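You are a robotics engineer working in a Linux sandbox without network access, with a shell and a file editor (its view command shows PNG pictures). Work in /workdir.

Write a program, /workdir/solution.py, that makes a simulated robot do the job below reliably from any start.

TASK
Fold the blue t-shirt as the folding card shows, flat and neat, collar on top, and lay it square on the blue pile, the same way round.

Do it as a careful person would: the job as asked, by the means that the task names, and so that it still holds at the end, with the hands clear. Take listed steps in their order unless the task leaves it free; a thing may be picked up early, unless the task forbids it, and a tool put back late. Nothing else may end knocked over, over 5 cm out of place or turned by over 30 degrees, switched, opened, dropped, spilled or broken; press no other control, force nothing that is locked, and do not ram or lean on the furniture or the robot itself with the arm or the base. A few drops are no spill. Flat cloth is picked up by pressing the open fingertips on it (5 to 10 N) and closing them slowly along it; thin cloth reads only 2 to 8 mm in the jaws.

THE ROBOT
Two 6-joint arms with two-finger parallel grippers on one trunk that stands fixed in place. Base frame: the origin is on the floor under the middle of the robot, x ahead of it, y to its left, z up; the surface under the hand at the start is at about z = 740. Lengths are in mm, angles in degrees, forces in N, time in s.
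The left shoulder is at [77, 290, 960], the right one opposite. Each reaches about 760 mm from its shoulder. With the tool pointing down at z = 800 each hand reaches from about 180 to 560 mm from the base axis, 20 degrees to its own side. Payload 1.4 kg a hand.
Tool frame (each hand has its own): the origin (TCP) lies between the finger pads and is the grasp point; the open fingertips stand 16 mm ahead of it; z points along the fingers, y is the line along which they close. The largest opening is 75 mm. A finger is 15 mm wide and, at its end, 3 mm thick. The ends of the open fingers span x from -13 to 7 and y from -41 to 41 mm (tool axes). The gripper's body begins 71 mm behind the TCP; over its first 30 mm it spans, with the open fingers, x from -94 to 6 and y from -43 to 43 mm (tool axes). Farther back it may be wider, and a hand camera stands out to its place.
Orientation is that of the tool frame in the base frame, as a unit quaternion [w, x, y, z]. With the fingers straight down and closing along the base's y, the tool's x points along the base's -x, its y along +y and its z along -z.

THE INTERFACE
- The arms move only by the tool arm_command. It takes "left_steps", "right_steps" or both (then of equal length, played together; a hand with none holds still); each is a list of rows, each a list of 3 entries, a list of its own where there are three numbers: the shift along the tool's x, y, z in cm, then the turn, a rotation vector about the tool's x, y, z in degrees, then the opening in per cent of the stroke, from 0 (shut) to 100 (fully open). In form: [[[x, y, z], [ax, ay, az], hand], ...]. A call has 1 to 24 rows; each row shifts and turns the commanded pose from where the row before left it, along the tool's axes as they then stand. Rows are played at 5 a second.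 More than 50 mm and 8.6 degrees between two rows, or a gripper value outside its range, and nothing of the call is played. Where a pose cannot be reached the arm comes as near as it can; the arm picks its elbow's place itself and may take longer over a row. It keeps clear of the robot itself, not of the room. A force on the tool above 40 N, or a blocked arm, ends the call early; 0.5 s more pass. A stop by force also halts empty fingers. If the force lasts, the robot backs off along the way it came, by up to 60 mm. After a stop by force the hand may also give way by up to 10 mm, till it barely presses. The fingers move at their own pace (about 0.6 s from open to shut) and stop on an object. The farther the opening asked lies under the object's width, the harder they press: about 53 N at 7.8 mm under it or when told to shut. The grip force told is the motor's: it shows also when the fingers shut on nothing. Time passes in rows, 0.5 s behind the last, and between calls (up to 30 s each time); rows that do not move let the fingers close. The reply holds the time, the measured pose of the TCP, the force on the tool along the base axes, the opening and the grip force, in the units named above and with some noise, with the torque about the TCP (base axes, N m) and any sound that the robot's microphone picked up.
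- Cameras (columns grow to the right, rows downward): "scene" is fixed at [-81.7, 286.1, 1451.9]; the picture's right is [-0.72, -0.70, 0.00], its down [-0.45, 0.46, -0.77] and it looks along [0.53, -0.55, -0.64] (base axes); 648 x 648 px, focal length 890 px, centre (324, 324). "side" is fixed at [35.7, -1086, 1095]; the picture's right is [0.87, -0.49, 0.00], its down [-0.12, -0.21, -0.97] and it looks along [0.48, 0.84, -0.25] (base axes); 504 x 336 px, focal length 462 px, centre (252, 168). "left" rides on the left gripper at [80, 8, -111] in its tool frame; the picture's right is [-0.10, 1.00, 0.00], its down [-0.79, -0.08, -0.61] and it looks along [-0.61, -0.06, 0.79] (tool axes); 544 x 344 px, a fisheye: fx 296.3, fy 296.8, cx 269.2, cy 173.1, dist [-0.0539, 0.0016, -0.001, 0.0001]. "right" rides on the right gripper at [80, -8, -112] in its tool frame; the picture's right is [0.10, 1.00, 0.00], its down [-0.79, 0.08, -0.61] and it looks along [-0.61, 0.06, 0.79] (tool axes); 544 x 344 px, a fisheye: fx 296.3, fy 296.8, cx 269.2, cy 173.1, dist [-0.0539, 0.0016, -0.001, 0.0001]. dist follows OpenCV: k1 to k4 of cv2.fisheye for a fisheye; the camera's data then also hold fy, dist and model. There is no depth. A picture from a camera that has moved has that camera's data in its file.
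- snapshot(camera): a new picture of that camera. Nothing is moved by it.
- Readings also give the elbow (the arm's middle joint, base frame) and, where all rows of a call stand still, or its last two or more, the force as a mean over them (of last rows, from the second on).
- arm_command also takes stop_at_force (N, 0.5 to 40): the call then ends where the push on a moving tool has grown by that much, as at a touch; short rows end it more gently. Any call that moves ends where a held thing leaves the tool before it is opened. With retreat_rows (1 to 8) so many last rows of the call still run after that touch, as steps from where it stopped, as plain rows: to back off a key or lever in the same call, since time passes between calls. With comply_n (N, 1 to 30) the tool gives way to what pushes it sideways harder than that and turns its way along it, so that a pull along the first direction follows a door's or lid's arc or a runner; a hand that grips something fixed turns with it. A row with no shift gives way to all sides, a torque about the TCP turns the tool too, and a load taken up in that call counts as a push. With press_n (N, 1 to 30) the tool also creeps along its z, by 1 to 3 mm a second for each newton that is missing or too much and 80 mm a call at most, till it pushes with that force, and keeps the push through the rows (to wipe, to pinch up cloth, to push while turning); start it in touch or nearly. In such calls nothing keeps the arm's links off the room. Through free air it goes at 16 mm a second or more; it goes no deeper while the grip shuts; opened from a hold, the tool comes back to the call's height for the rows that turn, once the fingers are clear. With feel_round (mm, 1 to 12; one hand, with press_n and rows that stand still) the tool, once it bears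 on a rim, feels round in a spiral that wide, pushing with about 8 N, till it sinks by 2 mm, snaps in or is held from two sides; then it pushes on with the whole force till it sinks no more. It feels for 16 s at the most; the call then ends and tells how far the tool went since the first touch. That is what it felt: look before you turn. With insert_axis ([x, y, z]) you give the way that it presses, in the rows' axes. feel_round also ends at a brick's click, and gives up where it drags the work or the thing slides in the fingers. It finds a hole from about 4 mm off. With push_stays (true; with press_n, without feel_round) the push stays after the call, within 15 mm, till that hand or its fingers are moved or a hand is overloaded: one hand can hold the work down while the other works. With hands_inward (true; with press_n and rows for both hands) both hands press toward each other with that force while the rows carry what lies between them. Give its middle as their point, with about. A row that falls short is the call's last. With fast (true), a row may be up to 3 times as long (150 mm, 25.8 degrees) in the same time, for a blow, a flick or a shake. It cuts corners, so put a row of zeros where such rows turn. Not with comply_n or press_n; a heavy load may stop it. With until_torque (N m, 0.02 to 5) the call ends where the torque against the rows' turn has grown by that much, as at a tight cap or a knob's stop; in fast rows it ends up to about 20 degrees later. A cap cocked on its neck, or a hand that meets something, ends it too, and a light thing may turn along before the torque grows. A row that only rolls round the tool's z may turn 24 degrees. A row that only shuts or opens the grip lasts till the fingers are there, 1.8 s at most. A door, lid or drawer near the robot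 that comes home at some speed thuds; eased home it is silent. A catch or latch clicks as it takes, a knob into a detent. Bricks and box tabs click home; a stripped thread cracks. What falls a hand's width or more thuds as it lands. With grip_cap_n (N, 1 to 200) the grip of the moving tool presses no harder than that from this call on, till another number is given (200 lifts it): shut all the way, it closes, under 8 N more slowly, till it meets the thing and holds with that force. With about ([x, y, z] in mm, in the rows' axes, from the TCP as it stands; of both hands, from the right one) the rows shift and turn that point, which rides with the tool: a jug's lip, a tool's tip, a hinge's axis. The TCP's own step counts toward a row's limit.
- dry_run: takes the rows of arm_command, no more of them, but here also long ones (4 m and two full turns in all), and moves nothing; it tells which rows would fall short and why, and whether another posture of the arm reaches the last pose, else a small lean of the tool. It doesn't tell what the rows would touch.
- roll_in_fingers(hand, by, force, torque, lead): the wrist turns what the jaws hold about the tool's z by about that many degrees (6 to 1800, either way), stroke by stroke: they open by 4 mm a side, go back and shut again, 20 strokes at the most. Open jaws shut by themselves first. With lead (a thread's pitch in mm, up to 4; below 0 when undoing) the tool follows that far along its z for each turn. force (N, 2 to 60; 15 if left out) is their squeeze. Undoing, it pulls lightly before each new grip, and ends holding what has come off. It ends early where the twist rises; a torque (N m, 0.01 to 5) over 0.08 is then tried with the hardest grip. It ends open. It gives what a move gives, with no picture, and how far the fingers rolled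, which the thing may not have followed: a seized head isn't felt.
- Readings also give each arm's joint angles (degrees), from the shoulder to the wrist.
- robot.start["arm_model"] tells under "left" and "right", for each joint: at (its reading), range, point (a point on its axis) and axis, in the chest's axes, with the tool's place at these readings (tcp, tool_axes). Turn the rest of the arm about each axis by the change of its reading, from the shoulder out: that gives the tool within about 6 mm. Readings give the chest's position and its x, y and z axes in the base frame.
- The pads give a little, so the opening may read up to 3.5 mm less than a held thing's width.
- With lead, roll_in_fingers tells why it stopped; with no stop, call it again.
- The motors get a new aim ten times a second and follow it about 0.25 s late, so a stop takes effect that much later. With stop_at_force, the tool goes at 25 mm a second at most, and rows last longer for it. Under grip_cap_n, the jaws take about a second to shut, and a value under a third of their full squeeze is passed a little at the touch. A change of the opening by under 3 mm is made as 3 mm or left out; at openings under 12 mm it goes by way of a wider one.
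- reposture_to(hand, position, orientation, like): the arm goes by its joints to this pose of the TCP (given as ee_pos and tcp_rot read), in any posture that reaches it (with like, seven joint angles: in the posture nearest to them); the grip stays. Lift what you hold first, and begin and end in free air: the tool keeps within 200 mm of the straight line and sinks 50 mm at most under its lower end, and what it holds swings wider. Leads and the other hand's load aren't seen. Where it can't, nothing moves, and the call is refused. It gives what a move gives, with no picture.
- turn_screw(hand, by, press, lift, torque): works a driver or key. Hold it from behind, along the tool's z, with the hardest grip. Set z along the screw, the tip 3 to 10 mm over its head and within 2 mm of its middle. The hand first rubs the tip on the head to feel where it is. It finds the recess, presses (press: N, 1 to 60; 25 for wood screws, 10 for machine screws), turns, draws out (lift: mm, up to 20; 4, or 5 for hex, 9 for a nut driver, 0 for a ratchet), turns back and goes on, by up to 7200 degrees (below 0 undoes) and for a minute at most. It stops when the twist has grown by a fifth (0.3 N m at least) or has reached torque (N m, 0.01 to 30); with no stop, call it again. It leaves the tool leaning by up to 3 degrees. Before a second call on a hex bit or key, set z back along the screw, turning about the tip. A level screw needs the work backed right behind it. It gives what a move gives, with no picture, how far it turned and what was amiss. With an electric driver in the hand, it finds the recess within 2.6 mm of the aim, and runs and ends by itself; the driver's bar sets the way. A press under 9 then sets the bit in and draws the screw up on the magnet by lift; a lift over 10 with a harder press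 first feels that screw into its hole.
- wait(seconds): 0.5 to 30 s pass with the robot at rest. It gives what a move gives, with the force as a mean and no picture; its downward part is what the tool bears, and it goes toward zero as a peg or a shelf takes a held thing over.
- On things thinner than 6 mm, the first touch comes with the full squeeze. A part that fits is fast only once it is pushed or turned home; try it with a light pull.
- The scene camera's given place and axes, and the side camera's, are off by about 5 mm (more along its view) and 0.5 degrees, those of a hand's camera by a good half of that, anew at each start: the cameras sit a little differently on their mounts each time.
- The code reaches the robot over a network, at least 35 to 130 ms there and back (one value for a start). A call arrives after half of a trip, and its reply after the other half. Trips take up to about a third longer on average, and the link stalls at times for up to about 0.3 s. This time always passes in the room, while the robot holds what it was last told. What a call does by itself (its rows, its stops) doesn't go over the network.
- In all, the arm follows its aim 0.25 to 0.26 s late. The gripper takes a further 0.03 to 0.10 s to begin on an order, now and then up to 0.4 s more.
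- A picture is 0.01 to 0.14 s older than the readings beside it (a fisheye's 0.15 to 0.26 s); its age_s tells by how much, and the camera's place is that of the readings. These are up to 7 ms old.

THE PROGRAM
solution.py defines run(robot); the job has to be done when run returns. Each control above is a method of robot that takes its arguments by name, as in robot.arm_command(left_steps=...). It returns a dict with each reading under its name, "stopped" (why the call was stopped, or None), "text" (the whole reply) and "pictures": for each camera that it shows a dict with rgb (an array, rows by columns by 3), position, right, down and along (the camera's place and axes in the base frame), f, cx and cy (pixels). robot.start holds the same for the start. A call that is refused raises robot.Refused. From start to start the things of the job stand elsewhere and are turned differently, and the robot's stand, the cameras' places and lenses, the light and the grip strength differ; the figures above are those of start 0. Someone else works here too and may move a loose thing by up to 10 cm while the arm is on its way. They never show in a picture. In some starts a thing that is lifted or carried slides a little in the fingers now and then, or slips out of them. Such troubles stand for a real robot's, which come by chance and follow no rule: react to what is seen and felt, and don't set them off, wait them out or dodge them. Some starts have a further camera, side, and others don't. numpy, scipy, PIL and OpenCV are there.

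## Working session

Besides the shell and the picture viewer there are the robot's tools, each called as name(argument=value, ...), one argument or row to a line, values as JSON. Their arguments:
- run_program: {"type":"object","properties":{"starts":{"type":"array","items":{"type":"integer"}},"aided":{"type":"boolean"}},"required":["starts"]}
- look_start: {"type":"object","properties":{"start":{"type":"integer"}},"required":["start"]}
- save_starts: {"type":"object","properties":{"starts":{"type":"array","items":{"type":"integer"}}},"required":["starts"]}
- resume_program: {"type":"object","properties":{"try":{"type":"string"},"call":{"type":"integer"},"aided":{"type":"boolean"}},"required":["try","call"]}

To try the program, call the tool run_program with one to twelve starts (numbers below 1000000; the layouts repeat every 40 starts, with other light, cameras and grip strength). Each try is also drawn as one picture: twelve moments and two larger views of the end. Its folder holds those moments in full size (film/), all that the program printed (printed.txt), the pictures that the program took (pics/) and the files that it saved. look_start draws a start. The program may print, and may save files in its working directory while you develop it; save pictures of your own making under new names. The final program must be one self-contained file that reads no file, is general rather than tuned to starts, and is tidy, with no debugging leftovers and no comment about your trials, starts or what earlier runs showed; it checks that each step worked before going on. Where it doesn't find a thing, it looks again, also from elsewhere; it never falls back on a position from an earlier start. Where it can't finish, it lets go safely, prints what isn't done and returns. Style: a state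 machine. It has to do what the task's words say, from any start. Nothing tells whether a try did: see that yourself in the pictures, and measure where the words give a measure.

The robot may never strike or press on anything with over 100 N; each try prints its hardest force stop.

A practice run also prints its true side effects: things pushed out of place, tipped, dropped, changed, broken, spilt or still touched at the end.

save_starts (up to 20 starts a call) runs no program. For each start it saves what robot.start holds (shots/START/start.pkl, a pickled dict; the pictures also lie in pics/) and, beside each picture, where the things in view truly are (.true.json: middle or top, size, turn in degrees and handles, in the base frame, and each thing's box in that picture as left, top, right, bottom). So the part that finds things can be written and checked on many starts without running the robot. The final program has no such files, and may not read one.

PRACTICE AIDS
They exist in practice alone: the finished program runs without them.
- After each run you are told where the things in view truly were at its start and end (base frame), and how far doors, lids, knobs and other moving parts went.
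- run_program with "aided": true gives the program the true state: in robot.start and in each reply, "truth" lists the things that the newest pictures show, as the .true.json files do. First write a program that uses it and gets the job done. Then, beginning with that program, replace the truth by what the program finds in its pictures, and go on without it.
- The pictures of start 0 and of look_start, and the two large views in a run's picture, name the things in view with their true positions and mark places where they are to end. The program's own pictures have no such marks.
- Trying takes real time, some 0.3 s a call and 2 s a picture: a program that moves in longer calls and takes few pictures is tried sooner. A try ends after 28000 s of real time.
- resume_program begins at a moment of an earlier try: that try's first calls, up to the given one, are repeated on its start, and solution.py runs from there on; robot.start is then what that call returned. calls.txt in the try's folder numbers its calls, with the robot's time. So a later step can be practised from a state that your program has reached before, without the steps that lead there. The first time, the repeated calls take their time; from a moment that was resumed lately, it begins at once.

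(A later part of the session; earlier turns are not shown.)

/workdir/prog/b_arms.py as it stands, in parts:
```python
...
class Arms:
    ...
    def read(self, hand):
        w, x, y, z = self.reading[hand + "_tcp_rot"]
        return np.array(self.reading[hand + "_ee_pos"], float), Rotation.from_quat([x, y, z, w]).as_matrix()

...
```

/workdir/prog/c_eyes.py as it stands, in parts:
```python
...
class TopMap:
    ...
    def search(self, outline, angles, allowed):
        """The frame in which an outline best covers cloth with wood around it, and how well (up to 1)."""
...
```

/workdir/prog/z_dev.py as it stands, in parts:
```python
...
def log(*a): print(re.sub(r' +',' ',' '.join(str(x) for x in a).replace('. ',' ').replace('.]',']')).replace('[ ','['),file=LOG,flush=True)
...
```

View /workdir/v/a.png

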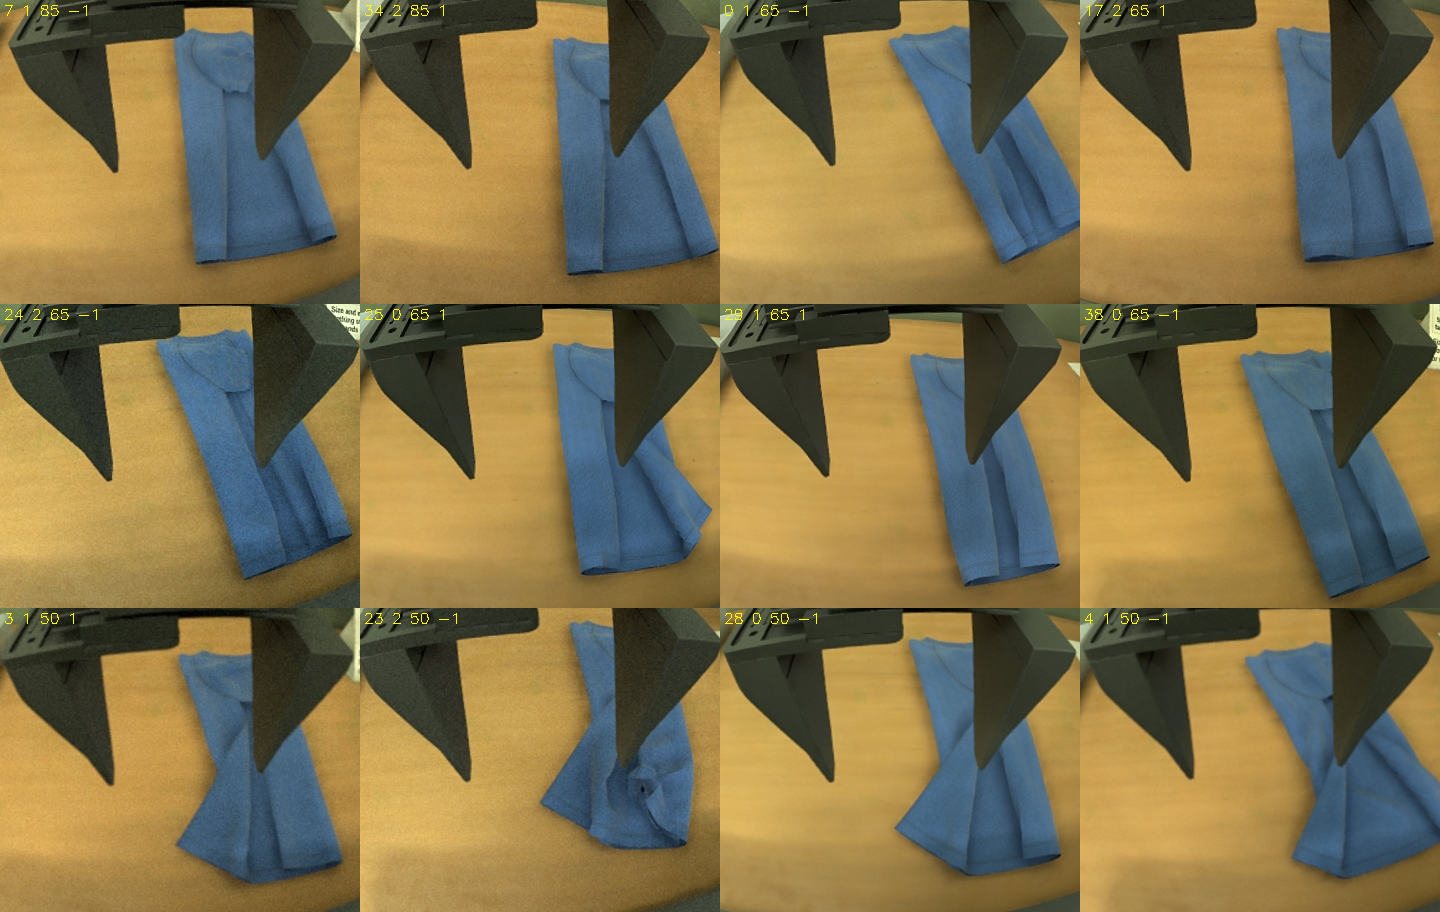

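```bash
cd /workdir && f(){ echo "--- $1"; grep errors runs/018_start$1/log.txt | cut -c1-150; awk '/^== fold_hem/{n++} n==1' runs/018_start$1/log.txt | awk '/^== insp/{exit} {print}' | awk '/!/{k++; if(k>2) next} !/!/{k=0} {print}' | cut -c1-220; }; for s in 24 4 29 38 0; do f $s; done
```

```text
--- 24
 errors {'left': array([-0.5, -2.1, -5 , -3 , -1.4, -3 ]), 'right': array([-0.3, -1.6, 6.4, 1.8, 4.8, -2.5]), 'scene': array([-0.2, 0.2, 0.1, -2.6, -6
== fold_hem call 26 t42 real367
 #27 travel t50 | r [221 -57 819] A[95 30 0] e[1 -4 -4] r[5 -3 -3] F[-0 1 2] g41.8 | l [210 70 819] A[-91 29 -5] e[-0 2 -2] r[-4 -3 2] F[-2 -0 1] g41.8 
 ! left hand out of reach, approached as far as the arm can: row 2 (row 2: the arm would meet the robot's body; short by 11.0 mm and 1.0 degrees)
 ! right hand out of reach, approached as far as the arm can: row 2 (row 2: the arm would meet the robot's body; short by 19.0 mm and 3.0 degrees)
 #29 pinch t52 | r [221 -57 769] A[93 32 2] e[-0 -2 17] r[7 -3 -5] F[0 1 2] g41.8 | l [210 70 769] A[-95 31 -7] e[-0 -1 8] r[-5 -2 2] F[-1 -0 3] g41.8 
 shift left -5.449983273649634
 shift right 8.366017447170647
 ! left hand out of reach, approached as far as the arm can: row 1 (row 1: the arm would meet the robot's body; short by 28.0 mm and 4.0 degrees)
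 ! right hand out of reach, approached as far as the arm can: row 1 (row 1: the arm would meet the robot's body; short by 34.0 mm and 1.0 degrees)
 #35 pinch t56 | r [229 -56 742] A[95 30 0] e[-7 -2 43] r[6 -2 -3] F[-1 0 2] g41.8 | l [204 69 742] A[-96 32 -9] e[5 -0 35] r[-4 -4 5] F[0 -2 1] g41.8 
 ! left hand out of reach, approached as far as the arm can: row 1 (row 1: the arm would meet the robot's body; short by 25.0 mm and 2.0 degrees)
 ! right hand out of reach, approached as far as the arm can: row 1 (row 1: the arm would meet the robot's body; short by 30.0 mm and 2.0 degrees)
 #40 pinch t62 | r [221 -74 743] A[100 25 1] e[0 0 0] r[0 0 0] F[0 1 3] g13.7 | l [204 84 747] A[-97 26 -5] e[0 0 0] r[0 0 0] F[-1 0 -3] g13.7 CUT
 ! right hand out of reach, approached as far as the arm can: row 1 (row 1: the arm would meet the robot's body; short by 3.0 mm and 7.0 degrees)
 ! right hand out of reach, approached as far as the arm can: row 1 (row 1: the arm would meet the robot's body; short by 4.0 mm and 7.0 degrees)
 #44 let_go t66 | r [221 -74 813] A[100 25 1] e[-2 -0 -69] r[0 0 0] F[-0 0 1] g35.6 | l [204 84 817] A[-97 26 -5] e[8 -9 -7] r[-6 1 1] F[2 -1 -0] g35.6 
--- 4
 errors {'left': array([1.9, 0.1, 0.5, -4.6, 0.1, -2.6]), 'right': array([-4.1, -1.2, 7 , 3.9, 5.7, -0.4]), 'scene': array([-0.1, -0.3, -0.2, -1.4, -1
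== fold_hem call 46 t74 real531
 #47 travel t82 | r [247 -12 819] A[99 30 0] e[1 -7 -3] r[3 -2 -6] F[0 1 2] g34.0 | l [227 114 819] A[-82 27 0] e[-1 4 -2] r[2 -1 1] F[-0 -0 2] g34.0 
 #48 pinch t84 | r [247 -12 769] A[99 30 0] e[-0 -3 -3] r[5 -2 -7] F[-0 -0 2] g34.0 | l [227 114 769] A[-82 27 0] e[-2 3 -2] r[0 -1 1] F[-1 -0 2] g34.0 
 shift left -2.405641545967518
 shift right 1.3748648009074658
 ! right hand out of reach, approached as far as the arm can: row 3 (row 3: the arm would meet the robot's body; short by 5.0 mm and 1.0 degrees)
 ! right hand out of reach, approached as far as the arm can: row 1 (row 1: the arm would meet the robot's body; short by 34.0 mm and 4.0 degrees)
 #52 pinch t87 | r [249 -12 742] A[99 30 0] e[-2 -3 1] r[5 -2 -6] F[-3 -5 20] g34.0 | l [224 113 742] A[-85 27 -2] e[-1 1 2] r[1 -0 1] F[-5 5 24] g33.8 
 ! right hand out of reach, approached as far as the arm can: row 1 (row 1: the arm would meet the robot's body; short by 31.0 mm and 5.0 degrees)
 ! stopped in row 2 (right hand): the force on the tool passed its limit at 40 N (the readings are from after the stop); the commanded pose is now the measured one
 #53 pinch t88 | r [247 -13 744] A[104 28 -6] e[0 0 0] r[0 0 0] F[-1 0 3] g28.1 | l [228 112 745] A[-84 27 1] e[0 0 0] r[0 0 0] F[-1 -1 4] g28.5 CUT
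 ! right hand out of reach, approached as far as the arm can: row 1 (row 1: the arm would meet the robot's body; short by 2.0 mm and 4.0 degrees)
 ! right hand out of reach, approached as far as the arm can: row 1 (row 1: the arm would meet the robot's body; short by 6.0 mm and 6.0 degrees)
 #57 let_go t92 | r [247 -13 814] A[104 28 -6] e[0 2 -69] r[2 -1 -2] F[1 0 5] g36.1 | l [228 112 815] A[-84 27 1] e[4 -5 -17] r[-1 1 1] F[1 1 -2] g35.6 
--- 29
 errors {'left': array([-2.4, 1.5, 2.8, -0.8, 5.4, -6 ]), 'right': array([0.9, -1.7, -0.2, -0.5, -5.2, -1 ]), 'scene': array([0.1, -0.3, -0.1, -2.5, -
== fold_hem call 46 t69 real513
 #47 travel t75 | r [248 -30 819] A[92 30 0] e[-1 -2 -1] r[-1 -3 1] F[-1 0 2] g33.9 | l [243 98 819] A[-88 30 0] e[-1 4 -4] r[2 0 -4] F[-1 -0 2] g34.0 
 #48 pinch t76 | r [248 -30 769] A[92 30 0] e[-1 -1 -2] r[1 -2 1] F[-1 1 2] g33.9 | l [243 98 769] A[-88 30 0] e[-3 2 -4] r[1 1 -4] F[0 -0 2] g34.0 
 shift left 7.482533001189533
 shift right 6.99709400580495
 ! stopped in row 4 (right hand): the force on the tool passed its limit at 40 N (the readings are from after the stop); the commanded pose is now the measured one
 #51 pinch t78 | r [252 -34 743] A[93 27 1] e[0 0 0] r[0 0 0] F[-1 -2 3] g33.9 | l [241 102 750] A[-86 31 -6] e[0 0 0] r[0 0 0] F[0 3 5] g33.9 CUT
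 #52 let_go t79 | r [252 -34 813] A[93 27 1] e[9 11 8] r[1 1 -1] F[0 -0 -1] g36.9 | l [241 102 820] A[-86 31 -6] e[16 -9 7] r[0 3 0] F[-1 0 -0] g36.9 
--- 38
 errors {'left': array([-3.1, 0.7, -3.9, -3.2, 3.7, -3 ]), 'right': array([0.8, -1.8, 0.8, 3.3, 0.7, -0.9]), 'scene': array([-0 , 0.1, -0 , 0.2, -7.6,
== fold_hem call 26 t41 real334
 #27 travel t47 | r [219 15 819] A[92 32 2] e[0 -2 -3] r[1 -2 0] F[-0 0 2] g36.0 | l [212 140 819] A[-95 37 -6] e[-2 3 -3] r[-4 0 -0] F[-3 -2 -0] g36.0 
 #28 pinch t48 | r [219 15 769] A[92 32 2] e[-1 -2 -4] r[2 -2 0] F[-1 0 2] g36.0 | l [212 140 769] A[-95 37 -6] e[-6 1 -1] r[-6 1 -0] F[0 -0 1] g36.0 
 shift left -7.927746239283463
 shift right -0.08526859899915999
 #31 pinch t50 | r [219 15 742] A[92 32 2] e[1 0 4] r[2 -2 -0] F[-4 -3 17] g35.7 | l [204 139 742] A[-98 40 -8] e[0 -3 8] r[-5 3 -1] F[0 4 21] g35.4 
 #32 pinch t52 | r [228 15 742] A[92 32 2] e[2 4 4] r[2 -2 -1] F[-3 -4 14] g4.8 | l [213 139 742] A[-95 37 -6] e[5 -4 4] r[-4 2 -0] F[2 1 9] g0.0 
 #33 let_go t54 | r [228 15 812] A[92 32 2] e[5 13 7] r[2 1 -1] F[-1 -0 -1] g36.0 | l [213 139 812] A[-95 37 -6] e[13 -7 2] r[-4 2 2] F[-1 -0 -0] g36.0 
--- 0
 errors {'left': array([1.7, -2 , 0.4, 1.6, 0.5, -5.3]), 'right': array([3.6, -0.1, -2.2, -3 , -0.9, -0.3]), 'scene': array([0.5, 0.1, -0.3, -2.3, 1.2
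== fold_hem call 37 t58 real474
 #38 travel t65 | r [272 -102 819] A[101 30 0] e[-6 -4 -2] r[0 -1 5] F[-3 0 -0] g33.5 | l [247 24 819] A[-79 30 0] e[2 3 -1] r[1 -2 2] F[0 0 2] g33.8 
 #39 pinch t67 | r [272 -102 769] A[101 30 0] e[-7 -4 0] r[0 -1 5] F[-1 1 2] g33.5 | l [247 24 769] A[-79 30 0] e[-2 5 -2] r[1 -3 1] F[-0 0 1] g33.8 
 shift left -3.1721379162156316
 shift right -1.308666614867563
 #42 pinch t68 | r [271 -102 742] A[101 30 0] e[-7 -5 5] r[0 -2 6] F[-4 -3 19] g33.0 | l [244 23 742] A[-79 30 0] e[-1 3 -1] r[0 -4 1] F[1 3 16] g33.8 
 #43 pinch t70 | r [287 -99 742] A[101 30 0] e[-8 -5 3] r[-0 -2 7] F[-3 -1 13] g1.0 | l [261 26 742] A[-79 30 0] e[-21 -0 -2] r[-0 -4 -3] F[-7 4 19] g0.0 
 #44 let_go t72 | r [287 -99 812] A[101 30 0] e[11 12 8] r[0 1 2] F[-1 1 -1] g35.9 | l [261 26 812] A[-79 30 0] e[8 -18 10] r[0 2 2] F[1 0 -0] g35.9 
```

```bash
cd /workdir && for s in 24 7 32; do echo "--- $s"; awk '/^== fold_hem/{n=1} /^== insp/{n=0} n==1' runs/017_start$s/log.txt | grep -E 'pinch|lay_over|!' | cut -c1-200 | head -8; done; ls -lt src | head -12; for s in 7 17 34; do echo "--- $s"; awk '/^== fold_hem/{n=1} /^== insp/{n=0} n==1' runs/018_start$s/log.txt | grep -E 'pinch|lay_over|!' | cut -c1-200 | head -9; done
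```

```text
--- 24
 #28 pinch t48 | r [235 -74 769] A[93 30 0] e[-2 -3 -2] r[1 -1 -0] F[-0 1 1] g36.0 | l [227 71 769] A[-87 30 0] e[-4 3 -4] r[-1 -1 -0] F[-2 -0 3] g35.8 
 #36 pinch t60 | r [238 -76 769] A[93 30 0] e[-3 -3 -3] r[1 -1 -0] F[-0 0 1] g36.0 | l [230 70 769] A[-87 30 0] e[-2 4 -3] r[-1 -1 0] F[-2 -1 2] g35.8 
 #44 pinch t73 | r [238 -75 769] A[93 30 0] e[-3 -3 -3] r[1 -1 0] F[-1 1 2] g36.0 | l [230 70 769] A[-87 30 0] e[-2 3 -4] r[-1 -1 0] F[-0 1 2] g35.8 
 #52 pinch t85 | r [238 -75 769] A[93 30 0] e[-2 -4 -3] r[1 -1 -0] F[-0 2 1] g36.2 | l [230 70 769] A[-87 30 0] e[-4 2 -2] r[-1 -1 -0] F[-1 -1 2] g35.8 
 #55 pinch t86 | r [242 -75 742] A[93 30 0] e[-0 3 2] r[1 0 -1] F[-4 -4 26] g35.8 | l [230 70 742] A[-87 30 0] e[1 0 3] r[-1 -0 -0] F[-5 5 28] g35.5 
 #56 pinch t89 | r [251 -74 742] A[93 30 0] e[5 6 3] r[0 -0 -1] F[-4 -3 20] g6.5 | l [239 71 742] A[-87 30 0] e[7 -3 4] r[-0 0 1] F[-4 5 24] g7.4 
 #57 lay_over t93 | r [588 -47 772] A[93 30 -15] e[-4 3 2] r[0 0 0] F[-1 0 2] g3.1 | l [579 98 772] A[-87 30 15] e[-1 -2 1] r[-1 0 -0] F[0 -0 2] g6.5 
 #58 lay_over t95 | r [588 -47 842] A[93 30 -15] e[3 0 7] r[0 1 -1] F[6 2 1] g28.3 | l [579 98 842] A[-87 30 15] e[4 -1 6] r[0 1 1] F[4 -1 1] g27.5 
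--- 7
 #39 pinch t64 | r [257 5 769] A[88 30 0] e[0 -5 -4] r[0 -1 0] F[-1 0 1] g36.0 | l [262 154 769] A[-92 30 0] e[-2 2 -3] r[-1 -1 -0] F[-2 -1 1] g36.0 
 #47 pinch t76 | r [261 1 769] A[88 30 0] e[-2 -3 -4] r[0 -1 -0] F[-0 0 2] g36.0 | l [267 149 769] A[-92 30 0] e[-4 1 -1] r[-1 -0 -0] F[-0 -0 2] g36.0 
 #50 pinch t77 | r [245 1 742] A[88 30 0] e[4 3 8] r[-1 -0 0] F[-2 -5 22] g35.9 | l [262 149 742] A[-92 30 0] e[-2 1 4] r[-0 -0 -1] F[-4 3 23] g35.9 
 #51 pinch t79 | r [254 1 742] A[88 30 0] e[1 9 8] r[-0 1 1] F[-3 -3 18] g4.8 | l [271 149 742] A[-92 30 0] e[-4 -3 4] r[-0 1 -2] F[-3 1 19] g4.3 
 #53 lay_over t85 | r [562 -16 772] A[88 30 -15] e[-4 -4 1] r[1 -1 1] F[-0 0 2] g2.5 | l [567 132 772] A[-92 30 15] e[-6 -2 -0] r[-1 0 -1] F[0 -0 1] g3.9 
 #54 lay_over t87 | r [562 -16 842] A[88 30 -15] e[5 -4 5] r[-1 -0 -1] F[5 2 1] g28.1 | l [567 132 842] A[-92 30 15] e[5 -1 4] r[-1 0 1] F[5 -1 2] g27.8 
--- 32
total 76
-rw-r--r-- 1 agent agent 7468 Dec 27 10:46 lib0.py
-rw-r--r-- 1 agent agent 5087 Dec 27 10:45 e10.py
-rw-r--r-- 1 agent agent 3795 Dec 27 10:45 lib5.py
-rw-r--r-- 1 agent agent 3015 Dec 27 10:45 lib3.py
-rw-r--r-- 1 agent agent 3598 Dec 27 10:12 lib2.py
-rw-r--r-- 1 agent agent 2620 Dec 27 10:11 lib4.py
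-rw-r--r-- 1 agent agent 5039 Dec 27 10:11 e9.py
-rw-r--r-- 1 agent agent 2090 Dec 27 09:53 e8.py
-rw-r--r-- 1 agent agent 3236 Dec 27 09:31 e7.py
-rw-r--r-- 1 agent agent 2962 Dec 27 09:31 lib1.py
-rw-r--r-- 1 agent agent 3413 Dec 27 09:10 e6.py
--- 7
 #38 pinch t63 | r [226 9 769] A[86 30 0] e[-2 -3 -4] r[-3 -1 2] F[0 2 1] g34.0 | l [235 141 769] A[-94 30 0] e[-5 3 -1] r[-5 -2 -1] F[0 -2 1] g34.0 
 #41 pinch t64 | r [220 9 742] A[89 30 2] e[6 7 11] r[-4 2 1] F[-3 -6 22] g33.8 | l [235 141 742] A[-94 30 0] e[-5 3 3] r[-5 -2 -2] F[-4 3 23] g33.6 
 #42 pinch t66 | r [237 8 742] A[86 30 0] e[4 11 10] r[-4 2 2] F[-3 -4 18] g2.1 | l [252 140 742] A[-94 30 0] e[-7 0 3] r[-4 -2 -3] F[-4 2 17] g5.0 
 #49 pinch t80 | r [237 14 769] A[87 30 0] e[-2 -3 -4] r[-4 -0 2] F[-1 0 2] g34.0 | l [245 143 769] A[-93 30 0] e[-3 2 -2] r[-5 -2 -1] F[-0 0 1] g33.9 
 #52 pinch t81 | r [228 15 742] A[87 30 0] e[7 7 9] r[-5 1 2] F[-1 -6 22] g33.8 | l [242 143 742] A[-93 30 0] e[-2 2 4] r[-5 -2 -2] F[-2 2 21] g33.6 
 #53 pinch t83 | r [245 13 742] A[87 30 0] e[5 10 8] r[-4 2 2] F[-3 -5 18] g4.6 | l [259 142 742] A[-93 30 0] e[-5 0 3] r[-4 -2 -2] F[-4 2 17] g2.2 
 #55 lay_over t90 | r [572 -16 765] A[87 30 -15] e[-5 2 -1] r[-4 1 3] F[2 1 2] g2.4 | l [580 112 765] A[-93 30 15] e[-4 -2 1] r[-5 -3 -2] F[-0 -0 2] g2.2 
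 #56 lay_over t92 | r [602 -19 835] A[87 30 -17] e[0 1 -7] r[-4 1 2] F[2 0 -2] g32.2 | l [610 110 835] A[-93 30 16] e[-1 -1 -5] r[-5 -3 -0] F[4 -2 -2] g31.8 
--- 17
 #28 pinch t48 | r [235 -25 769] A[89 30 0] e[-2 -2 -1] r[-0 0 1] F[-0 0 2] g41.9 | l [236 103 769] A[-91 30 0] e[-6 5 -4] r[1 -3 -3] F[-1 0 1] g41.4 
 #31 pinch t50 | r [232 -25 742] A[89 30 0] e[7 7 7] r[-0 2 0] F[-2 -3 20] g41.6 | l [232 103 742] A[-91 30 0] e[-1 3 5] r[2 -3 -5] F[-5 5 29] g40.9 
 #32 pinch t52 | r [253 -25 742] A[89 30 0] e[2 10 7] r[-0 3 1] F[-2 -3 14] g4.1 | l [253 103 742] A[-91 30 0] e[-2 1 4] r[2 -3 -5] F[-4 2 19] g3.9 
 #34 lay_over t58 | r [569 -30 765] A[89 30 -15] e[-4 1 3] r[-0 1 2] F[-0 -0 3] g3.7 | l [571 98 765] A[-91 30 15] e[-10 2 -2] r[1 -2 -5] F[0 -1 0] g2.5 
 #35 lay_over t61 | r [601 -30 835] A[89 30 -16] e[-3 -0 -13] r[-0 0 2] F[-1 -1 -3] g34.3 | l [603 98 835] A[-91 30 15] e[6 -1 23] r[1 -1 -1] F[2 -1 1] g34.0 
--- 34
 #28 pinch t48 | r [235 1 769] A[91 30 0] e[-2 -1 -1] r[4 1 1] F[-1 0 2] g41.8 | l [232 151 769] A[-89 30 0] e[-3 1 -2] r[3 -1 -5] F[0 -1 2] g41.6 
 #31 pinch t50 | r [244 1 742] A[91 30 0] e[-2 4 11] r[4 2 2] F[-4 -6 21] g41.4 | l [244 151 742] A[-89 30 0] e[-4 -1 6] r[3 -1 -6] F[-6 4 28] g40.9 
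 #32 pinch t52 | r [265 1 742] A[91 30 0] e[-4 7 10] r[4 3 3] F[-3 -3 16] g2.2 | l [265 152 742] A[-89 30 0] e[-7 -1 4] r[3 -1 -7] F[-3 1 17] g2.8 
 #39 pinch t64 | r [245 1 769] A[91 30 0] e[-1 -0 -3] r[4 1 1] F[0 0 1] g42.1 | l [242 146 769] A[-89 30 0] e[-4 2 -3] r[3 -1 -4] F[-1 -2 1] g41.8 
 #42 pinch t66 | r [251 1 742] A[91 30 0] e[-2 2 9] r[4 2 2] F[-3 -4 23] g41.8 | l [250 146 742] A[-89 30 0] e[-6 2 6] r[3 -1 -6] F[-5 5 29] g41.2 
 #43 pinch t68 | r [272 2 742] A[91 30 0] e[-5 5 8] r[4 2 3] F[-3 -4 18] g2.9 | l [271 147 742] A[-89 30 0] e[-10 1 4] r[4 -2 -8] F[-3 3 20] g2.8 
 #45 lay_over t74 | r [572 6 765] A[91 30 -15] e[-3 3 4] r[4 0 2] F[-0 1 2] g2.8 | l [568 151 765] A[-89 30 15] e[-7 -2 -1] r[3 0 -6] F[0 -0 2] g2.8 
 #46 lay_over t76 | r [604 6 835] A[90 30 -22] e[0 1 -5] r[3 0 2] F[4 2 0] g34.4 | l [600 151 835] A[-89 30 15] e[-1 -0 -9] r[3 -0 -4] F[-1 -0 -2] g33.8 
```

```bash
cd /workdir && cat src/e10.py src/lib2.py src/lib3.py src/lib5.py
```

```text
def two(b,T,Pl,P):
    B,L,W=bundle(b,T); s=W-P['tin']; log('bundle',B.ang,L,W); ang=B.ang+180
    G={HAND[sg]:dict(at=(-L,-sg*s),inw=B.u,yaw=wrap(ang)-sg*90,tilt=P['ttilt'],w=P['fw'],ins=P['fins'],shift=.5,wt=(4,3,8)) for sg in(1,-1)}
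    H=pinch(b,B,G,dict(P,pics=1,F=9,nc=6),None,0,25); len_=2*L-P['fcut']
    c0=(H['left']['tip']+H['right']['tip'])/2; s=np.linalg.norm(H['left']['tip']-H['right']['tip'])/2+P['taut']; ang=wrap(ang)
    def both(c,a,lt,g=0,out=0): return {HAND[sg]:(c+sg*(s+out)*dirn(a+90),(a-sg*90+(10 if sg>0 else 0),lt if sg>0 else P['ttilt'],0),g) for sg in(1,-1)}
    def go(tag,L): follow2(b,tag,{h:[x[h] for x in L] for h in HANDS},(1.5,1,1))
    go('lift',[both(c0+B.u*90*(1-np.cos(a*np.pi/2))+UP*290*a,ang,P['ttilt']+10*a) for a in np.linspace(0,1,10)[1:]]); t0=c0+B.u*90+UP*290
    top=Pl(P['far'],0,len_+25)
    go('swing',[both(t0+(top-t0)*ease(a),ang+(Pl.ang-ang)*ease(a),40+20*a) for a in np.linspace(0,1,17)[1:]]); b.snap('scene',tag='hang'); pts=[]; m=P['arc']
    for a in np.linspace(0,1,P['ln']+1):
        si,co=np.sin(a*np.pi/2),np.cos(a*np.pi/2); pts.append(both(Pl(P['far']+(P['near']-P['far'])*(m*si+(1-m)*a),0,P['zend']+(len_-P['dip']-P['zend'])*(m*co+(1-m)*(1-a))),Pl.ang,60-20*a))
    go('lay',[both(Pl(P['far'],0,len_+5),Pl.ang,60)]+pts); b.snap('scene',tag='lay'); log('   miss',[tip_of(b,h)-pts[-1][h][0] for h in HANDS])
    go('release',[both(Pl(P['near']-a,0,P['zend']+z),Pl.ang,40,g,o) for a,z,g,o in((0,0,12,0),(0,0,24,0),(2,3,36,6),(4,20,36,24),(4,70,36,40))])
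def one(b,T,Pl,P):
    B,L,W=bundle(b,T); h='right'; transit(b,{'left':PARK['left']}); w=P['fw']
    tip0,A=grab(b,h,B(-L+P['fins']-w/2,0),B.ang+90,w); H=2*L-P['fcut']
    follow(b,'lift',h,[(tip0+B.u*120*(1-np.cos(a*np.pi/2))+UP*290*a,A,0) for a in np.linspace(0,1,10)[1:]]); t0=tip0+B.u*120+UP*290
    far=P['far']; top=Pl(far,0,H+25); R=lambda y,t:angles(rot(Pl.v,-t)@ori(y)); arc=P['arc']
    follow(b,'swing',h,[(t0+(top-t0)*ease(a),R(A[0]+(Pl.ang-90-A[0])*a,0),0) for a in np.linspace(0,1,24)[1:]]); b.snap('scene',tag='hang'); pts=[]
    for a in np.linspace(0,1,P['ln']+1):
        s,c=np.sin(a*np.pi/2),np.cos(a*np.pi/2); pts.append((Pl(far+(P['near']-far)*(arc*s+(1-arc)*a),0,16+(H-P['dip']-16)*(arc*c+(1-arc)*(1-a))),R(Pl.ang-90,a*20),0))
    follow(b,'lay',h,pts[:1]+pts); b.snap('scene',tag='lay'); tip,A=pts[-1][:2]
    follow(b,'release',h,[(tip-Pl.u*a+UP*z,A,g) for a,z,g in((0,0,12),(2,0,24),(8,3,34),(12,20,34),(0,70,34))]); look(b,h,Pl,'laid',170)
    for u in(60,0):
        c=Pl(u,0); A=solve(h,c,(Pl.ang,0,0),(4,1,4))[0]; Pz=lambda zz,f,g:(*pressed(h,*pose_of(c+UP*zz,A),f),g)
        transit(b,{h:(c+UP*75,A,28)}); b.play('spread',{h:[Pz(45,0,28),Pz(25,0,28),Pz(15,3,28)]+[Pz(15,3,g) for g in(37,46,55,65,75,75)]+[Pz(35,0,75),Pz(75,0,75)]})
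def push(b,Pl,d):
    h='right'; P=Frame(Pl.o,Pl.ang); A=solve(h,P(0,-115,6),(Pl.ang+90,10,0),(4,2,4))[0]; log('push',A)
    transit(b,{'left':PARK['left'],h:(P(0,-125,170),A,75)})
    follow(b,'push',h,[(P(0,-125,z),A,75) for z in(120,70,30,10)]+[(P(0,v,10),A,75) for v in np.linspace(-125,-102+d,14)[1:]]+[(P(0,-120+d,z),A,75) for z in(10,50,100,150)])
    look(b,h,Pl,'pushed0',170) if 0 else b.snap('scene',tag='pushed')
    log('pile',[(t['centre'],t['yaw']) for t in b.truth if 'folded' in t['name']])
def run(robot):
    b=Body(robot); st=start_no(); F=true_shirt(robot.start['truth']); Pl=true_pile(robot.start['truth'])
    P=dict(F=8,nc=5,su=335,syaw=15,sw=34,sins=22,v0=85,v1=98,sk=.75,skew=.4,sn=12,hend=10,lean=0,rel=REL,uw=36,uins=41,uend=428,uk=.75,uin=24,
           fw=44,fins=32,fcut=8,far=112,near=-95,arc=.5,dip=10,zend=20,ln=12,two=1,tin=20,ttilt=28,taut=2,pull=None,push=0,rF=4)
    P.update({24:{},38:dict(rF=2),7:dict(rF=7,tin=28),29:dict(dip=25,far=125,arc=.8),25:dict(fw=56,fins=42,taut=6),23:dict(arc=0,ln=20),
              31:dict(pull=(-70,-50)),33:dict(pull=(0,-60)),35:dict(pull=(-80,0)),20:dict(push=90),28:dict(two=0),17:dict(two=0,far=150,dip=45,arc=.8)}[st])
    if P['pull']:
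        G=Frame(F.o+np.r_[P['pull'],0],F.ang); shove(b,F,G,{HAND[sg]:(30,sg*130,-sg*60) for sg in(1,-1)},4,10,60,3,20)
        look(b,'left',Frame(G(200,0),G.ang),'pulled',230); F=true_shirt(b.truth); log('pulled to',F.o-G.o,F.ang-G.ang)
    for sg in (-1,1): sleeve(b,F,sg,P)
    S=Frame(F(220,0),F.ang); look(b,'left',S,'sides',230,-90)
    if any([repair(b,F,sg,P) for sg in(-1,1)]): look(b,'left',S,'repaired',230,-90)
    hem_up(b,F,P); look(b,'left',Frame(F(335,0),F.ang),'up',190,-80)
    if P['push']: push(b,Pl,P['push']); Pl=true_pile(b.truth); look(b,'left',Frame(F(335,0),F.ang),'up',190,-80)
    B,L,W=bundle(b,F); T=Frame((400,-40),0); transit(b,{'left':PARK['left']}); shove(b,B,T,{'right':(0,0,60)},4,10)
    if P['two']:
        b.snap('right'); B,L,W=bundle(b,T); T=Frame((400,-40),-180); shove(b,B,T,{'right':(0,0,132)},P['rF'],30)
    look(b,'right',T,'staged',190,30 if P['two'] else -30)
    (two if P['two'] else one)(b,T,Pl,P)
    look(b,'right',Pl,'pile',170); b.snap('scene',tag='pile'); log('pile',[(t['centre'],t['yaw']) for t in b.truth if 'folded' in t['name']])
from scipy.optimize import least_squares
from scipy.spatial import cKDTree
HALF=[(0,166.5),(265,167),(251,206),(254,211),(341,256),(348,253),(378,208),(402,167),(418,125),(437,70),(451,54),(440,32),(435,0)]
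SHIRT=np.array(HALF+[(a,-b) for a,b in HALF[-2::-1]],float)
class Outline:
    def __init__(s,poly):
        P=[];N=[]; poly=np.array(poly,float)
        for a,b in zip(poly,np.roll(poly,-1,0)):
            L=np.linalg.norm(b-a); n=max(1,int(L)); d=(b-a)/L
            P.append(a+((np.arange(n)+.5)/n)[:,None]*(b-a)); N.append(np.tile([-d[1],d[0]],(n,1)))
        s.P=np.vstack(P); s.N=np.vstack(N); s.tree=cKDTree(s.P)
FLAT=Outline(SHIRT)
def rays(c,uv):
    x=(uv[:,0]-c['cx'])/c['f']; y=(uv[:,1]-c['cy'])/c.get('fy',c['f'])
    if c.get('model')=='fisheye':
        rd=np.hypot(x,y)+1e-9; t=rd.copy(); k=c['dist']
        for _ in range(8): t2=t*t; t=rd/(1+t2*(k[0]+t2*(k[1]+t2*(k[2]+t2*k[3]))))
        d=np.stack([x/rd*np.sin(t),y/rd*np.sin(t),np.cos(t)],1)
    else: d=unit(np.stack([x,y,np.ones_like(x)],1))
    return d@np.array([c['right'],c['down'],c['along']])
def on_plane(o,d,z): return o+((z-o[2])/np.minimum(d[:,2],-1e-3))[:,None]*d
def edges(c):
    im=cv2.GaussianBlur(c['rgb'].astype(np.float32),(0,0),0.8)+4
    q=np.log(im[...,2]/im[...,0])
    blue=((q>0.2)&(im[...,2]>22)).astype(np.uint8); wood=((q<-0.55)&(im[...,0]>1.08*im[...,1])).astype(np.uint8)
    ok=(cv2.dilate(blue,np.ones((7,7)))&cv2.dilate(wood,np.ones((7,7))))>0; d=im[...,2]-im[...,0]
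    def loc(m):
        m=cv2.erode(m,np.ones((3,3))).astype(np.float32); return cv2.blur(d*m,(11,11))/(cv2.blur(m,(11,11))+1e-6)
    e=d-(loc(blue)+loc(wood))/2; pts=[]
    for ax in (0,1):
        a=e[:-1,:-1]; b=e[1:,:-1] if ax==0 else e[:-1,1:]
        i,j=np.nonzero((a*b<0)&ok[:-1,:-1]&(abs(a-b)>3)); t=a[i,j]/(a[i,j]-b[i,j])
        pts.append(np.stack([j+t*(ax==1),i+t*(ax==0)],1))
    return np.vstack(pts)
def local_shift(c,F,at,outline=FLAT,radius=70,z=3):
    """how far the cloth round the point at (u,v) appears shifted in this picture, in the base frame"""
    P=on_plane(np.array(c['position']),rays(c,edges(c)),TABLE+z)-F.o; Q=np.c_[P@F.u,P@F.v]-at
    Q=Q[np.linalg.norm(Q,axis=1)<radius+25]; x=np.zeros(3)
    if len(Q)<30: return np.zeros(3)
    move=lambda x:(Q-x[:2])@rot(UP,x[2])[:2,:2]+at
    for gate in (35,25,15,10,6):
        M=move(x); dist,i=outline.tree.query(M); k=(dist<gate)&(np.linalg.norm(M-at,axis=1)<radius)
        x=least_squares(lambda x:np.r_[dot(move(x)-outline.P[i],outline.N[i])[k]/6,x/[15,15,4]],x,loss='soft_l1').x
    log('   local',x,k.sum())
    return x[0]*F.u+x[1]*F.v
def tip_of(b,h): p,R=b.pose(h); return p+R@TIP
def transit(b,tg,rise=0):
    """straight moves for the hands, the tool leaning as needed on the way; tg: hand -> (tip, angles, opening)"""
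    paths={}; tg={h:v for h,v in tg.items() if np.linalg.norm(v[0]-b.cmd[h][0]-b.cmd[h][1]@TIP)>2 or np.abs(np.array(v[1])-angles(b.cmd[h][1])).max()>5}
    if not tg: return
    n=max(max(np.linalg.norm(t-b.cmd[h][0]-b.cmd[h][1]@TIP)/45,np.abs(np.array(A)-angles(b.cmd[h][1])).max()/7) for h,(t,A,g) in tg.items()); n=int(np.ceil(n))
    for h,(t,A,g) in tg.items():
        t0=b.cmd[h][0]+b.cmd[h][1]@TIP; A0=angles(b.cmd[h][1]); path=[]; last=A0
        for k in range(1,n+1):
            s=k/n; tip=t0+s*(t-t0)+UP*rise*np.sin(np.pi*s); want=A0+s*(np.array(A)-A0)
            last,_=solve(h,tip,want,near=want); path.append((*pose_of(tip,last),g))
        paths[h]=path
    b.play('transit',paths)
def angles(R):
    a=Rot.from_matrix(R@DOWN).as_euler('ZXY',degrees=True); return np.array([a[0],-a[2],a[1]])
PARK={'left':(np.array([300,330,900.]),(0,0,0),75),'right':(np.array([290,-310,900.]),(0,0,0),75)}
OTHER={'left':'right','right':'left'}; HAND={1:'left',-1:'right'}
def pinch(b,F,G,P,outline=FLAT,radius=70,z0=2):
    """G: hand -> dict(at edge point (u,v), inw, yaw, w opening, ins inner finger from the edge, shift, tip side lean)"""
    S={}
    for h,g in G.items():
        A,t=solve(h,F(*g['at'],2)+g['inw']*(g['ins']-g['w']/2),(g['yaw'],g.get('tilt',0),g.get('side',0)),g.get('wt',(2,1,8))); ax=dirn(A[0]+90); ax=ax*np.sign(ax@g['inw'])
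        S[h]=[F(*g['at'])+ax*g['ins'],ax,A]; log(h,A,round(t))
    W={h:G[h]['w'] for h in G}
    mid=lambda h,g: S[h][0]-S[h][1]*(W[h]/2-(W[h]-g)/2*G[h]['shift']+1)
    transit(b,{h:(mid(h,W[h])+UP*80,S[h][2],W[h]) for h in S})
    b.play('hover',{h:[(*pose_of(mid(h,W[h])+UP*(20+z0),S[h][2]),W[h])]*2 for h in S})
    err={h:(tip_of(b,h)-mid(h,W[h]))*[1,1,0] for h in S}; off={}
    for h in S: off[h]=local_shift(b.snap(h)[0],F,np.array(G[h]['at']),outline,radius) if outline else np.zeros(3); S[h][0]=S[h][0]+off[h]; S[h][2]=solve(h,mid(h,W[h])-UP*10,S[h][2],G[h].get('wt',(2,1,8)),S[h][2])[0]
    def at(h,g,z,f): return (*pressed(h,*pose_of(mid(h,g)-err[h]+UP*z,S[h][2]),f),g)
    b.play('down',{h:[at(h,W[h],12+z0,0),at(h,W[h],3,0),at(h,W[h],3,P['F'])] for h in S})
    z={h:tip_of(b,h)[2]-TABLE for h in S}; log('   miss',[tip_of(b,h)-mid(h,W[h]) for h in S])
    if P.get('pics'): b.snap(*S)
    b.play('close',{h:[at(h,g,z[h],P['F']) for g in np.linspace(W[h],0,P['nc']+1)[1:]]+[at(h,0,z[h],P['F'])] for h in S})
    if P.get('pics'): b.snap(*S)
    return {h:dict(anchor=S[h][0],off=off[h],A=S[h][2],z=z[h],tip=tip_of(b,h)) for h in S}
def carry(b,H,goal,k,rel,n=12,pic=True,wt=(1,1,1)):
    """goal: hand -> (tip, wanted angles)"""
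    paths={};ends={}
    for h,(T,A1) in goal.items():
        p0=H[h]['tip']; A=H[h]['A']; d=np.linalg.norm((T-p0)[:2])/2; path=[]; last=A
        for a in np.linspace(0,1,n+1)[1:]:
            s=(1-np.cos(np.pi*a))/2; tip=p0+(T-p0)*s+UP*(k*d*np.sin(np.pi*a))
            last,t=solve(h,tip,A+a*(np.array(A1)-A),wt,near=last); path.append((*pose_of(tip,last),0))
        paths[h]=path; ends[h]=(tip,last,unit((T-p0)*[1,1,0])); log('   end',h,last,round(t))
    b.play('fold',paths); log('   miss',[tip_of(b,h)-ends[h][0] for h in ends])
    if pic: b.snap(*ends)
    paths={}
    for h,(tip,A,go) in ends.items():
        paths[h]=[]
        for a,zz,g in rel:
            A=solve(h,tip+go*a+UP*zz,A,wt,near=A)[0]; paths[h].append((*pose_of(tip+go*a+UP*zz,A),g))
    b.play('release',paths)
def view(b,F,tag,u=90,v=0,h='left',z=215):
    transit(b,{OTHER[h]:PARK[OTHER[h]],h:(F(u,v,z),solve(h,F(u,v,z),(F.ang,0,0))[0],75)})
    b.snap(h); show_truth(tag,b.truth,F)
def mirror(p,a,c):
    d=unit(c-a); r=p-a; return a+2*(r@d)*d-r
def rect(u0,u1,v0,v1): return Outline([(u0,v1),(u1,v1),(u1,v0),(u0,v0)])
def true_box(truth,F):
    sh=[t for t in truth if 'neck' in t][0]; C=np.array(sh['corners'])-F.o; return np.c_[C@F.u,C@F.v]
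REL=((4,0,10),(10,0,22),(16,0,32),(24,6,32),(30,25,32),(30,70,32))
def ease(a): return (1-np.cos(np.pi*a))/2
def follow2(b,tag,pts,wt=(2,1,1),**kw):
    """pts: hand -> list of (tip, wanted angles, opening)"""
    A={h:angles(b.cmd[h][1]) for h in pts}; paths={h:[] for h in pts}; worst=0
    for k in range(len(next(iter(pts.values())))):
        other=None
        for h in sorted(pts,reverse=True):
            tip,want,g=pts[h][k]; A[h],t=solve(h,tip,want,wt,near=A[h],other=other); paths[h].append((*pose_of(tip,A[h]),g)); worst=max(worst,t)
            other=balls(h,*paths[h][-1][:2])
    log('   ',tag,'trouble %.0f'%worst,A)
    b.play(tag,paths,**kw)
def between(G0,G1,s):
    G=Frame(G0.o+s*(G1.o-G0.o),G0.ang+s*(G1.ang-G0.ang)); G.o[2]=G0.o[2]; return G
def shove(b,G0,G1,spots,F,n,w=75,z=12,top=45):
    """spots: hand -> (u,v,yaw)"""
    A={h:solve(h,G0(u,v),(G0.ang+y,0,0),(2,2,4))[0] for h,(u,v,y) in spots.items()}; log('shove',A)
    transit(b,{h:(G0(u,v,top+45),A[h],w) for h,(u,v,y) in spots.items()}); P=lambda h,c,f:(*pressed(h,*pose_of(c,A[h]),f),w)
    b.play('down',{h:[P(h,G0(u,v,zz),f) for zz,f in((top,0),((top+z)/2,0),(z+2,0),(z,F))] for h,(u,v,y) in spots.items()}); path={h:[] for h in spots}; dy={h:A[h][0]-G0.ang for h in A}
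    for a in np.linspace(0,1,n+1)[1:]:
        G=between(G0,G1,.5*a+.5*ease(a))
        for h,(u,v,y) in spots.items(): A[h]=solve(h,G(u,v),(G.ang+dy[h],0,0),(4,2,4),near=A[h])[0]; path[h].append(P(h,G(u,v,z),F))
    b.play('slide',path); b.play('up',{h:[P(h,G1(u,v,zz),0) for zz in(z+25,z+70)] for h,(u,v,y) in spots.items()})
def look(b,h,G,tag,z=190,u=-30):
    A=solve(h,G(u,0,z),(0,-15,0))[0]; transit(b,{OTHER[h]:PARK[OTHER[h]],h:(G(u,0,z),A,75)}); b.snap(h,tag=tag); pickle.dump((G.o,G.ang),open('f_%s.pkl'%tag,'wb')); show_truth(tag,b.truth,G)
def arc(b,h,p0,A0,T,A1,k,skew,n,rel,wt=(1,1,1)):
    d=np.linalg.norm((T-p0)[:2])/2; pts=[]; A0=np.array(A0,float); A1=np.array(A1,float)
    for a in np.linspace(0,1,n+1)[1:]:
        s=ease(a); pts.append((p0+(T-p0)*s+UP*k*d*np.sin(np.pi*a)*(1-skew*max(0,2*s-1)**.7),A0+a*(A1-A0),0))
    follow(b,'fold',h,pts,wt); go=unit((T-p0)*[1,1,0]); A=angles(b.cmd[h][1]); log('   end',A,tip_of(b,h)-T)
    follow(b,'release',h,[(T+go*a+UP*z,A,g) for a,z,g in rel],wt)
def sleeve(b,F,sg,P):
    far=lambda h:max(np.linalg.norm((F(335,sg*240)-BASE[h])[:2])+40,np.linalg.norm((F(335,-sg*60)-BASE[h])[:2]))
    h=HAND[sg]; h=h if far(h)<690 or far(h)<far(OTHER[h]) else OTHER[h]; log('sleeve',sg,h,far(h)); transit(b,{OTHER[h]:PARK[OTHER[h]]})
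    g=dict(at=(P['su'],sg*(209+(P['su']-251)*.52)),inw=-sg*F.v,yaw=F.ang+sg*P['syaw'],w=P['sw'],ins=P['sins'],shift=1)
    H=pinch(b,F,{h:g},dict(P,pics=0))[h]
    T=mirror(H['anchor']-H['off'],F(0,sg*P['v0']),F(400,sg*P['v1']))
    arc(b,h,H['tip'],H['A'],T+UP*P['hend'],(F.ang-sg*P['syaw'],0,sg*P['lean']),P['sk'],P['skew'],P['sn'],P['rel'])
def repair(b,F,sg,P):
    sh=[t for t in b.truth if 'neck' in t][0]; c=np.array(sh['own_corners'][(sg+1)//2],float); c[2]=TABLE
    if sg*(c-F.o)@F.v<105: return
    h=HAND[sg]; transit(b,{OTHER[h]:PARK[OTHER[h]]}); log('REPAIR',sg)
    tip,A=grab(b,h,c-sg*F.v*20,F.ang,36,8,top=25)
    arc(b,h,tip,A,F(15,sg*45,12),(F.ang,0,0),.8,0,8,REL); return True
def hem_up(b,F,P):
    C=true_box(b.truth,F); C=C[np.argsort(C[:,0])]; v0=C[:2,1].mean(); v1=C[2:,1].mean(); half=np.ptp(C[:2,1])/2; uv=np.clip(half-P['uin'],60,80)
    G={HAND[sg]:dict(at=(0,v0+sg*uv),inw=F.u,yaw=F.ang-sg*90,tilt=24,w=P['uw'],ins=P['uins'],shift=.5,wt=(4,3,8)) for sg in(1,-1)}
    H=pinch(b,F,G,dict(P,pics=0),rect(0,400,v0-half,v0+half),70,8)
    carry(b,H,{HAND[sg]:(F(P['uend']-P['uins'],v1+sg*uv,25),(F.ang-sg*90,26,sg*15)) for sg in(1,-1)},P['uk'],((3,0,10),(9,2,20),(16,5,28),(24,12,28),(22,35,28),(0,70,28)),16,False,wt=(2,3,1))
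```

```bash
cd /workdir && cat > tools/pin.py <<'EOF'
# table of pinches: pin.py run state starts
import re,sys,glob
run,state=sys.argv[1:3]
for s in sys.argv[3:] or [d.split('start')[1] for d in sorted(glob.glob(f'/workdir/runs/{run}_start*'))]:
    for blk in open(f'/workdir/runs/{run}_start{s}/log.txt').read().split('== '):
        if not blk.startswith(state): continue
        L=[l for l in blk.split('\n') if re.match(r' #\d+ pinch',l)]; sh=dict(re.findall(r'shift (\w)\w+ (\S{1,5})',blk)); lo=[l for l in blk.split('\n') if re.match(r' #\d+ lay_over',l)]
        if len(L)<3 or 'CUT' in L[-1]: continue
        for k,(a,b) in enumerate(zip(L[-2].split('| ')[1:],L[-1].split('| ')[1:])):
            g=lambda t,x:re.search(x+r'\[([^\]]*)\]',t).group(1).replace('-0','0')
            print(s,a[0],g(a,' '),'A',g(a,'A'),'sh',sh.get(a[0]),'| e',g(a,'e'),'r',g(a,'r'),'F',g(a,'F').split()[2],'| e',g(b,'e'),'F',g(b,'F').split()[2],b.split()[-1],'->',lo[0].split('| ')[1+k].split(' g')[-1].strip() if lo else '')
EOF
python3 tools/pin.py 018 fold_side
```

```text
0 r 615 -235 741 A -6 18 0 sh -2.96 | e -1 1 4 r 0 -1 3 F 9 | e -2 -6 4 F 8 g2.1 -> 2.1
0 l 543 258 741 A 25 5 0 sh -2.33 | e 1 1 0 r 1 -2 1 F 10 | e -3 9 0 F 9 g1.0 -> 0.0 CUT
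0 l 539 261 741 A 26 4 0 sh -0.71 | e -7 -2 0 r 1 -3 2 F 10 | e -11 5 0 F 8 g1.6 -> 1.6
17 r 541 -213 741 A -16 2 0 sh -1.74 | e 2 -2 -1 r 0 0 1 F 8 | e -2 -6 -1 F 8 g2.5 -> 2.5
17 l 555 294 741 A 16 6 0 sh -4.89 | e 2 -1 -1 r 2 -2 -2 F 8 | e -2 4 0 F 6 g2.8 -> 3.0
23 r 511 -214 741 A -20 0 0 sh -3.80 | e -3 1 1 r 0 -3 0 F 9 | e -4 -4 2 F 7 g2.0 -> 2.0
23 l 562 282 741 A 11 8 0 sh -3.34 | e 2 0 0 r -2 -2 -2 F 8 | e -2 4 1 F 6 g3.2 -> 2.3
24 r 559 -221 741 A -10 10 0 sh -0.57 | e -3 0 2 r 7 -2 -1 F 9 | e -5 -5 2 F 7 g2.7 -> 2.9
24 l 527 263 741 A 19 0 0 sh 2.713 | e 7 1 -1 r -6 -1 -1 F 6 | e 2 6 0 F 7 g1.4 -> 1.4
25 r 550 -195 741 A -16 6 0 sh -2.58 | e 0 0 0 r 0 0 -1 F 8 | e -2 -6 1 F 9 g2.0 -> 2.0
25 l 565 301 741 A 15 7 0 sh 0.551 | e -2 0 -1 r -1 -1 -1 F 7 | e -4 5 0 F 8 g1.7 -> 1.6
28 r 545 -235 741 A -12 4 0 sh -5.35 | e 0 -1 -1 r 1 0 2 F 9 | e -3 -7 0 F 7 g2.3 -> 2.1
28 l 533 269 741 A 16 0 0 sh -11.4 | e 2 0 -1 r 0 -1 -2 F 8 | e -2 5 0 F 7 g1.6 -> 1.6
29 r 586 -192 741 A -10 16 0 sh 1.402 | e 0 0 0 r 1 -2 1 F 7 | e -1 -6 1 F 9 g1.6 -> 1.5
29 l 562 310 741 A 16 5 0 sh -21.9 | e 0 2 0 r 2 1 -2 F 9 | e -3 6 0 F 8 g0.4 -> 
29 l 557 309 741 A 18 4 0 sh -15.5 | e 3 3 -1 r 2 2 -2 F 12 | e 0 9 1 F 10 g0.0 -> 
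29 l 553 313 741 A 19 2 0 sh -19.7 | e 2 2 -1 r 3 2 -2 F 9 | e 0 7 -1 F 10 g1.6 -> 1.6
3 r 537 -208 741 A -13 2 0 sh -5.72 | e 1 1 0 r -2 0 -1 F 9 | e -1 -6 0 F 7 g2.2 -> 1.9
3 l 531 298 741 A 17 0 0 sh -2.57 | e -2 0 -1 r -2 0 -2 F 9 | e -4 6 -1 F 8 g1.9 -> 1.9
34 r 537 -182 741 A -15 2 0 sh -1.81 | e 0 0 -1 r 3 1 2 F 9 | e -4 -5 0 F 8 g2.2 -> 2.2
34 l 547 330 741 A 18 4 0 sh -1.45 | e 1 0 0 r 6 -1 -2 F 8 | e -1 6 1 F 6 g2.0 -> 2.0
38 r 540 -147 741 A -11 8 0 sh 0.441 | e 3 1 0 r 2 -2 2 F 9 | e 0 -7 1 F 9 g3.9 -> 3.9
38 l 511 354 741 A 19 0 0 sh -8.55 | e -1 0 -1 r -4 0 -3 F 9 | e -4 7 -1 F 8 g1.8 -> 1.8
4 r 608 -127 741 A 3 25 0 sh 5.702 | e 10 2 5 r 5 0 -6 F 11 | e 9 -5 4 F 9 g0.0 -> 
4 r 610 -129 741 A 0 26 0 sh 4.905 | e -5 -5 5 r 5 -2 -7 F 13 | e -4 -12 5 F 9 g1.2 -> 0.0
4 l 499 357 741 A 28 0 0 sh -11.7 | e 2 -1 -1 r 0 0 2 F 8 | e -3 5 -1 F 7 g0.0 -> 
4 l 495 355 741 A 29 0 0 sh -6.90 | e 0 0 -1 r 1 0 2 F 10 | e -5 6 -1 F 9 g1.4 -> 1.4
7 r 544 -201 741 A -18 4 0 sh -0.82 | e 2 1 0 r -5 1 1 F 11 | e -3 -11 1 F 7 g0.0 -> 
7 r 540 -204 741 A -20 2 0 sh 2.881 | e 0 -1 0 r -4 0 0 F 9 | e -3 -6 1 F 9 g1.9 -> 1.9
7 l 577 284 741 A 11 12 0 sh 2.404 | e 3 1 0 r -5 -2 -1 F 8 | e -1 7 1 F 6 g1.6 -> 1.6
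```

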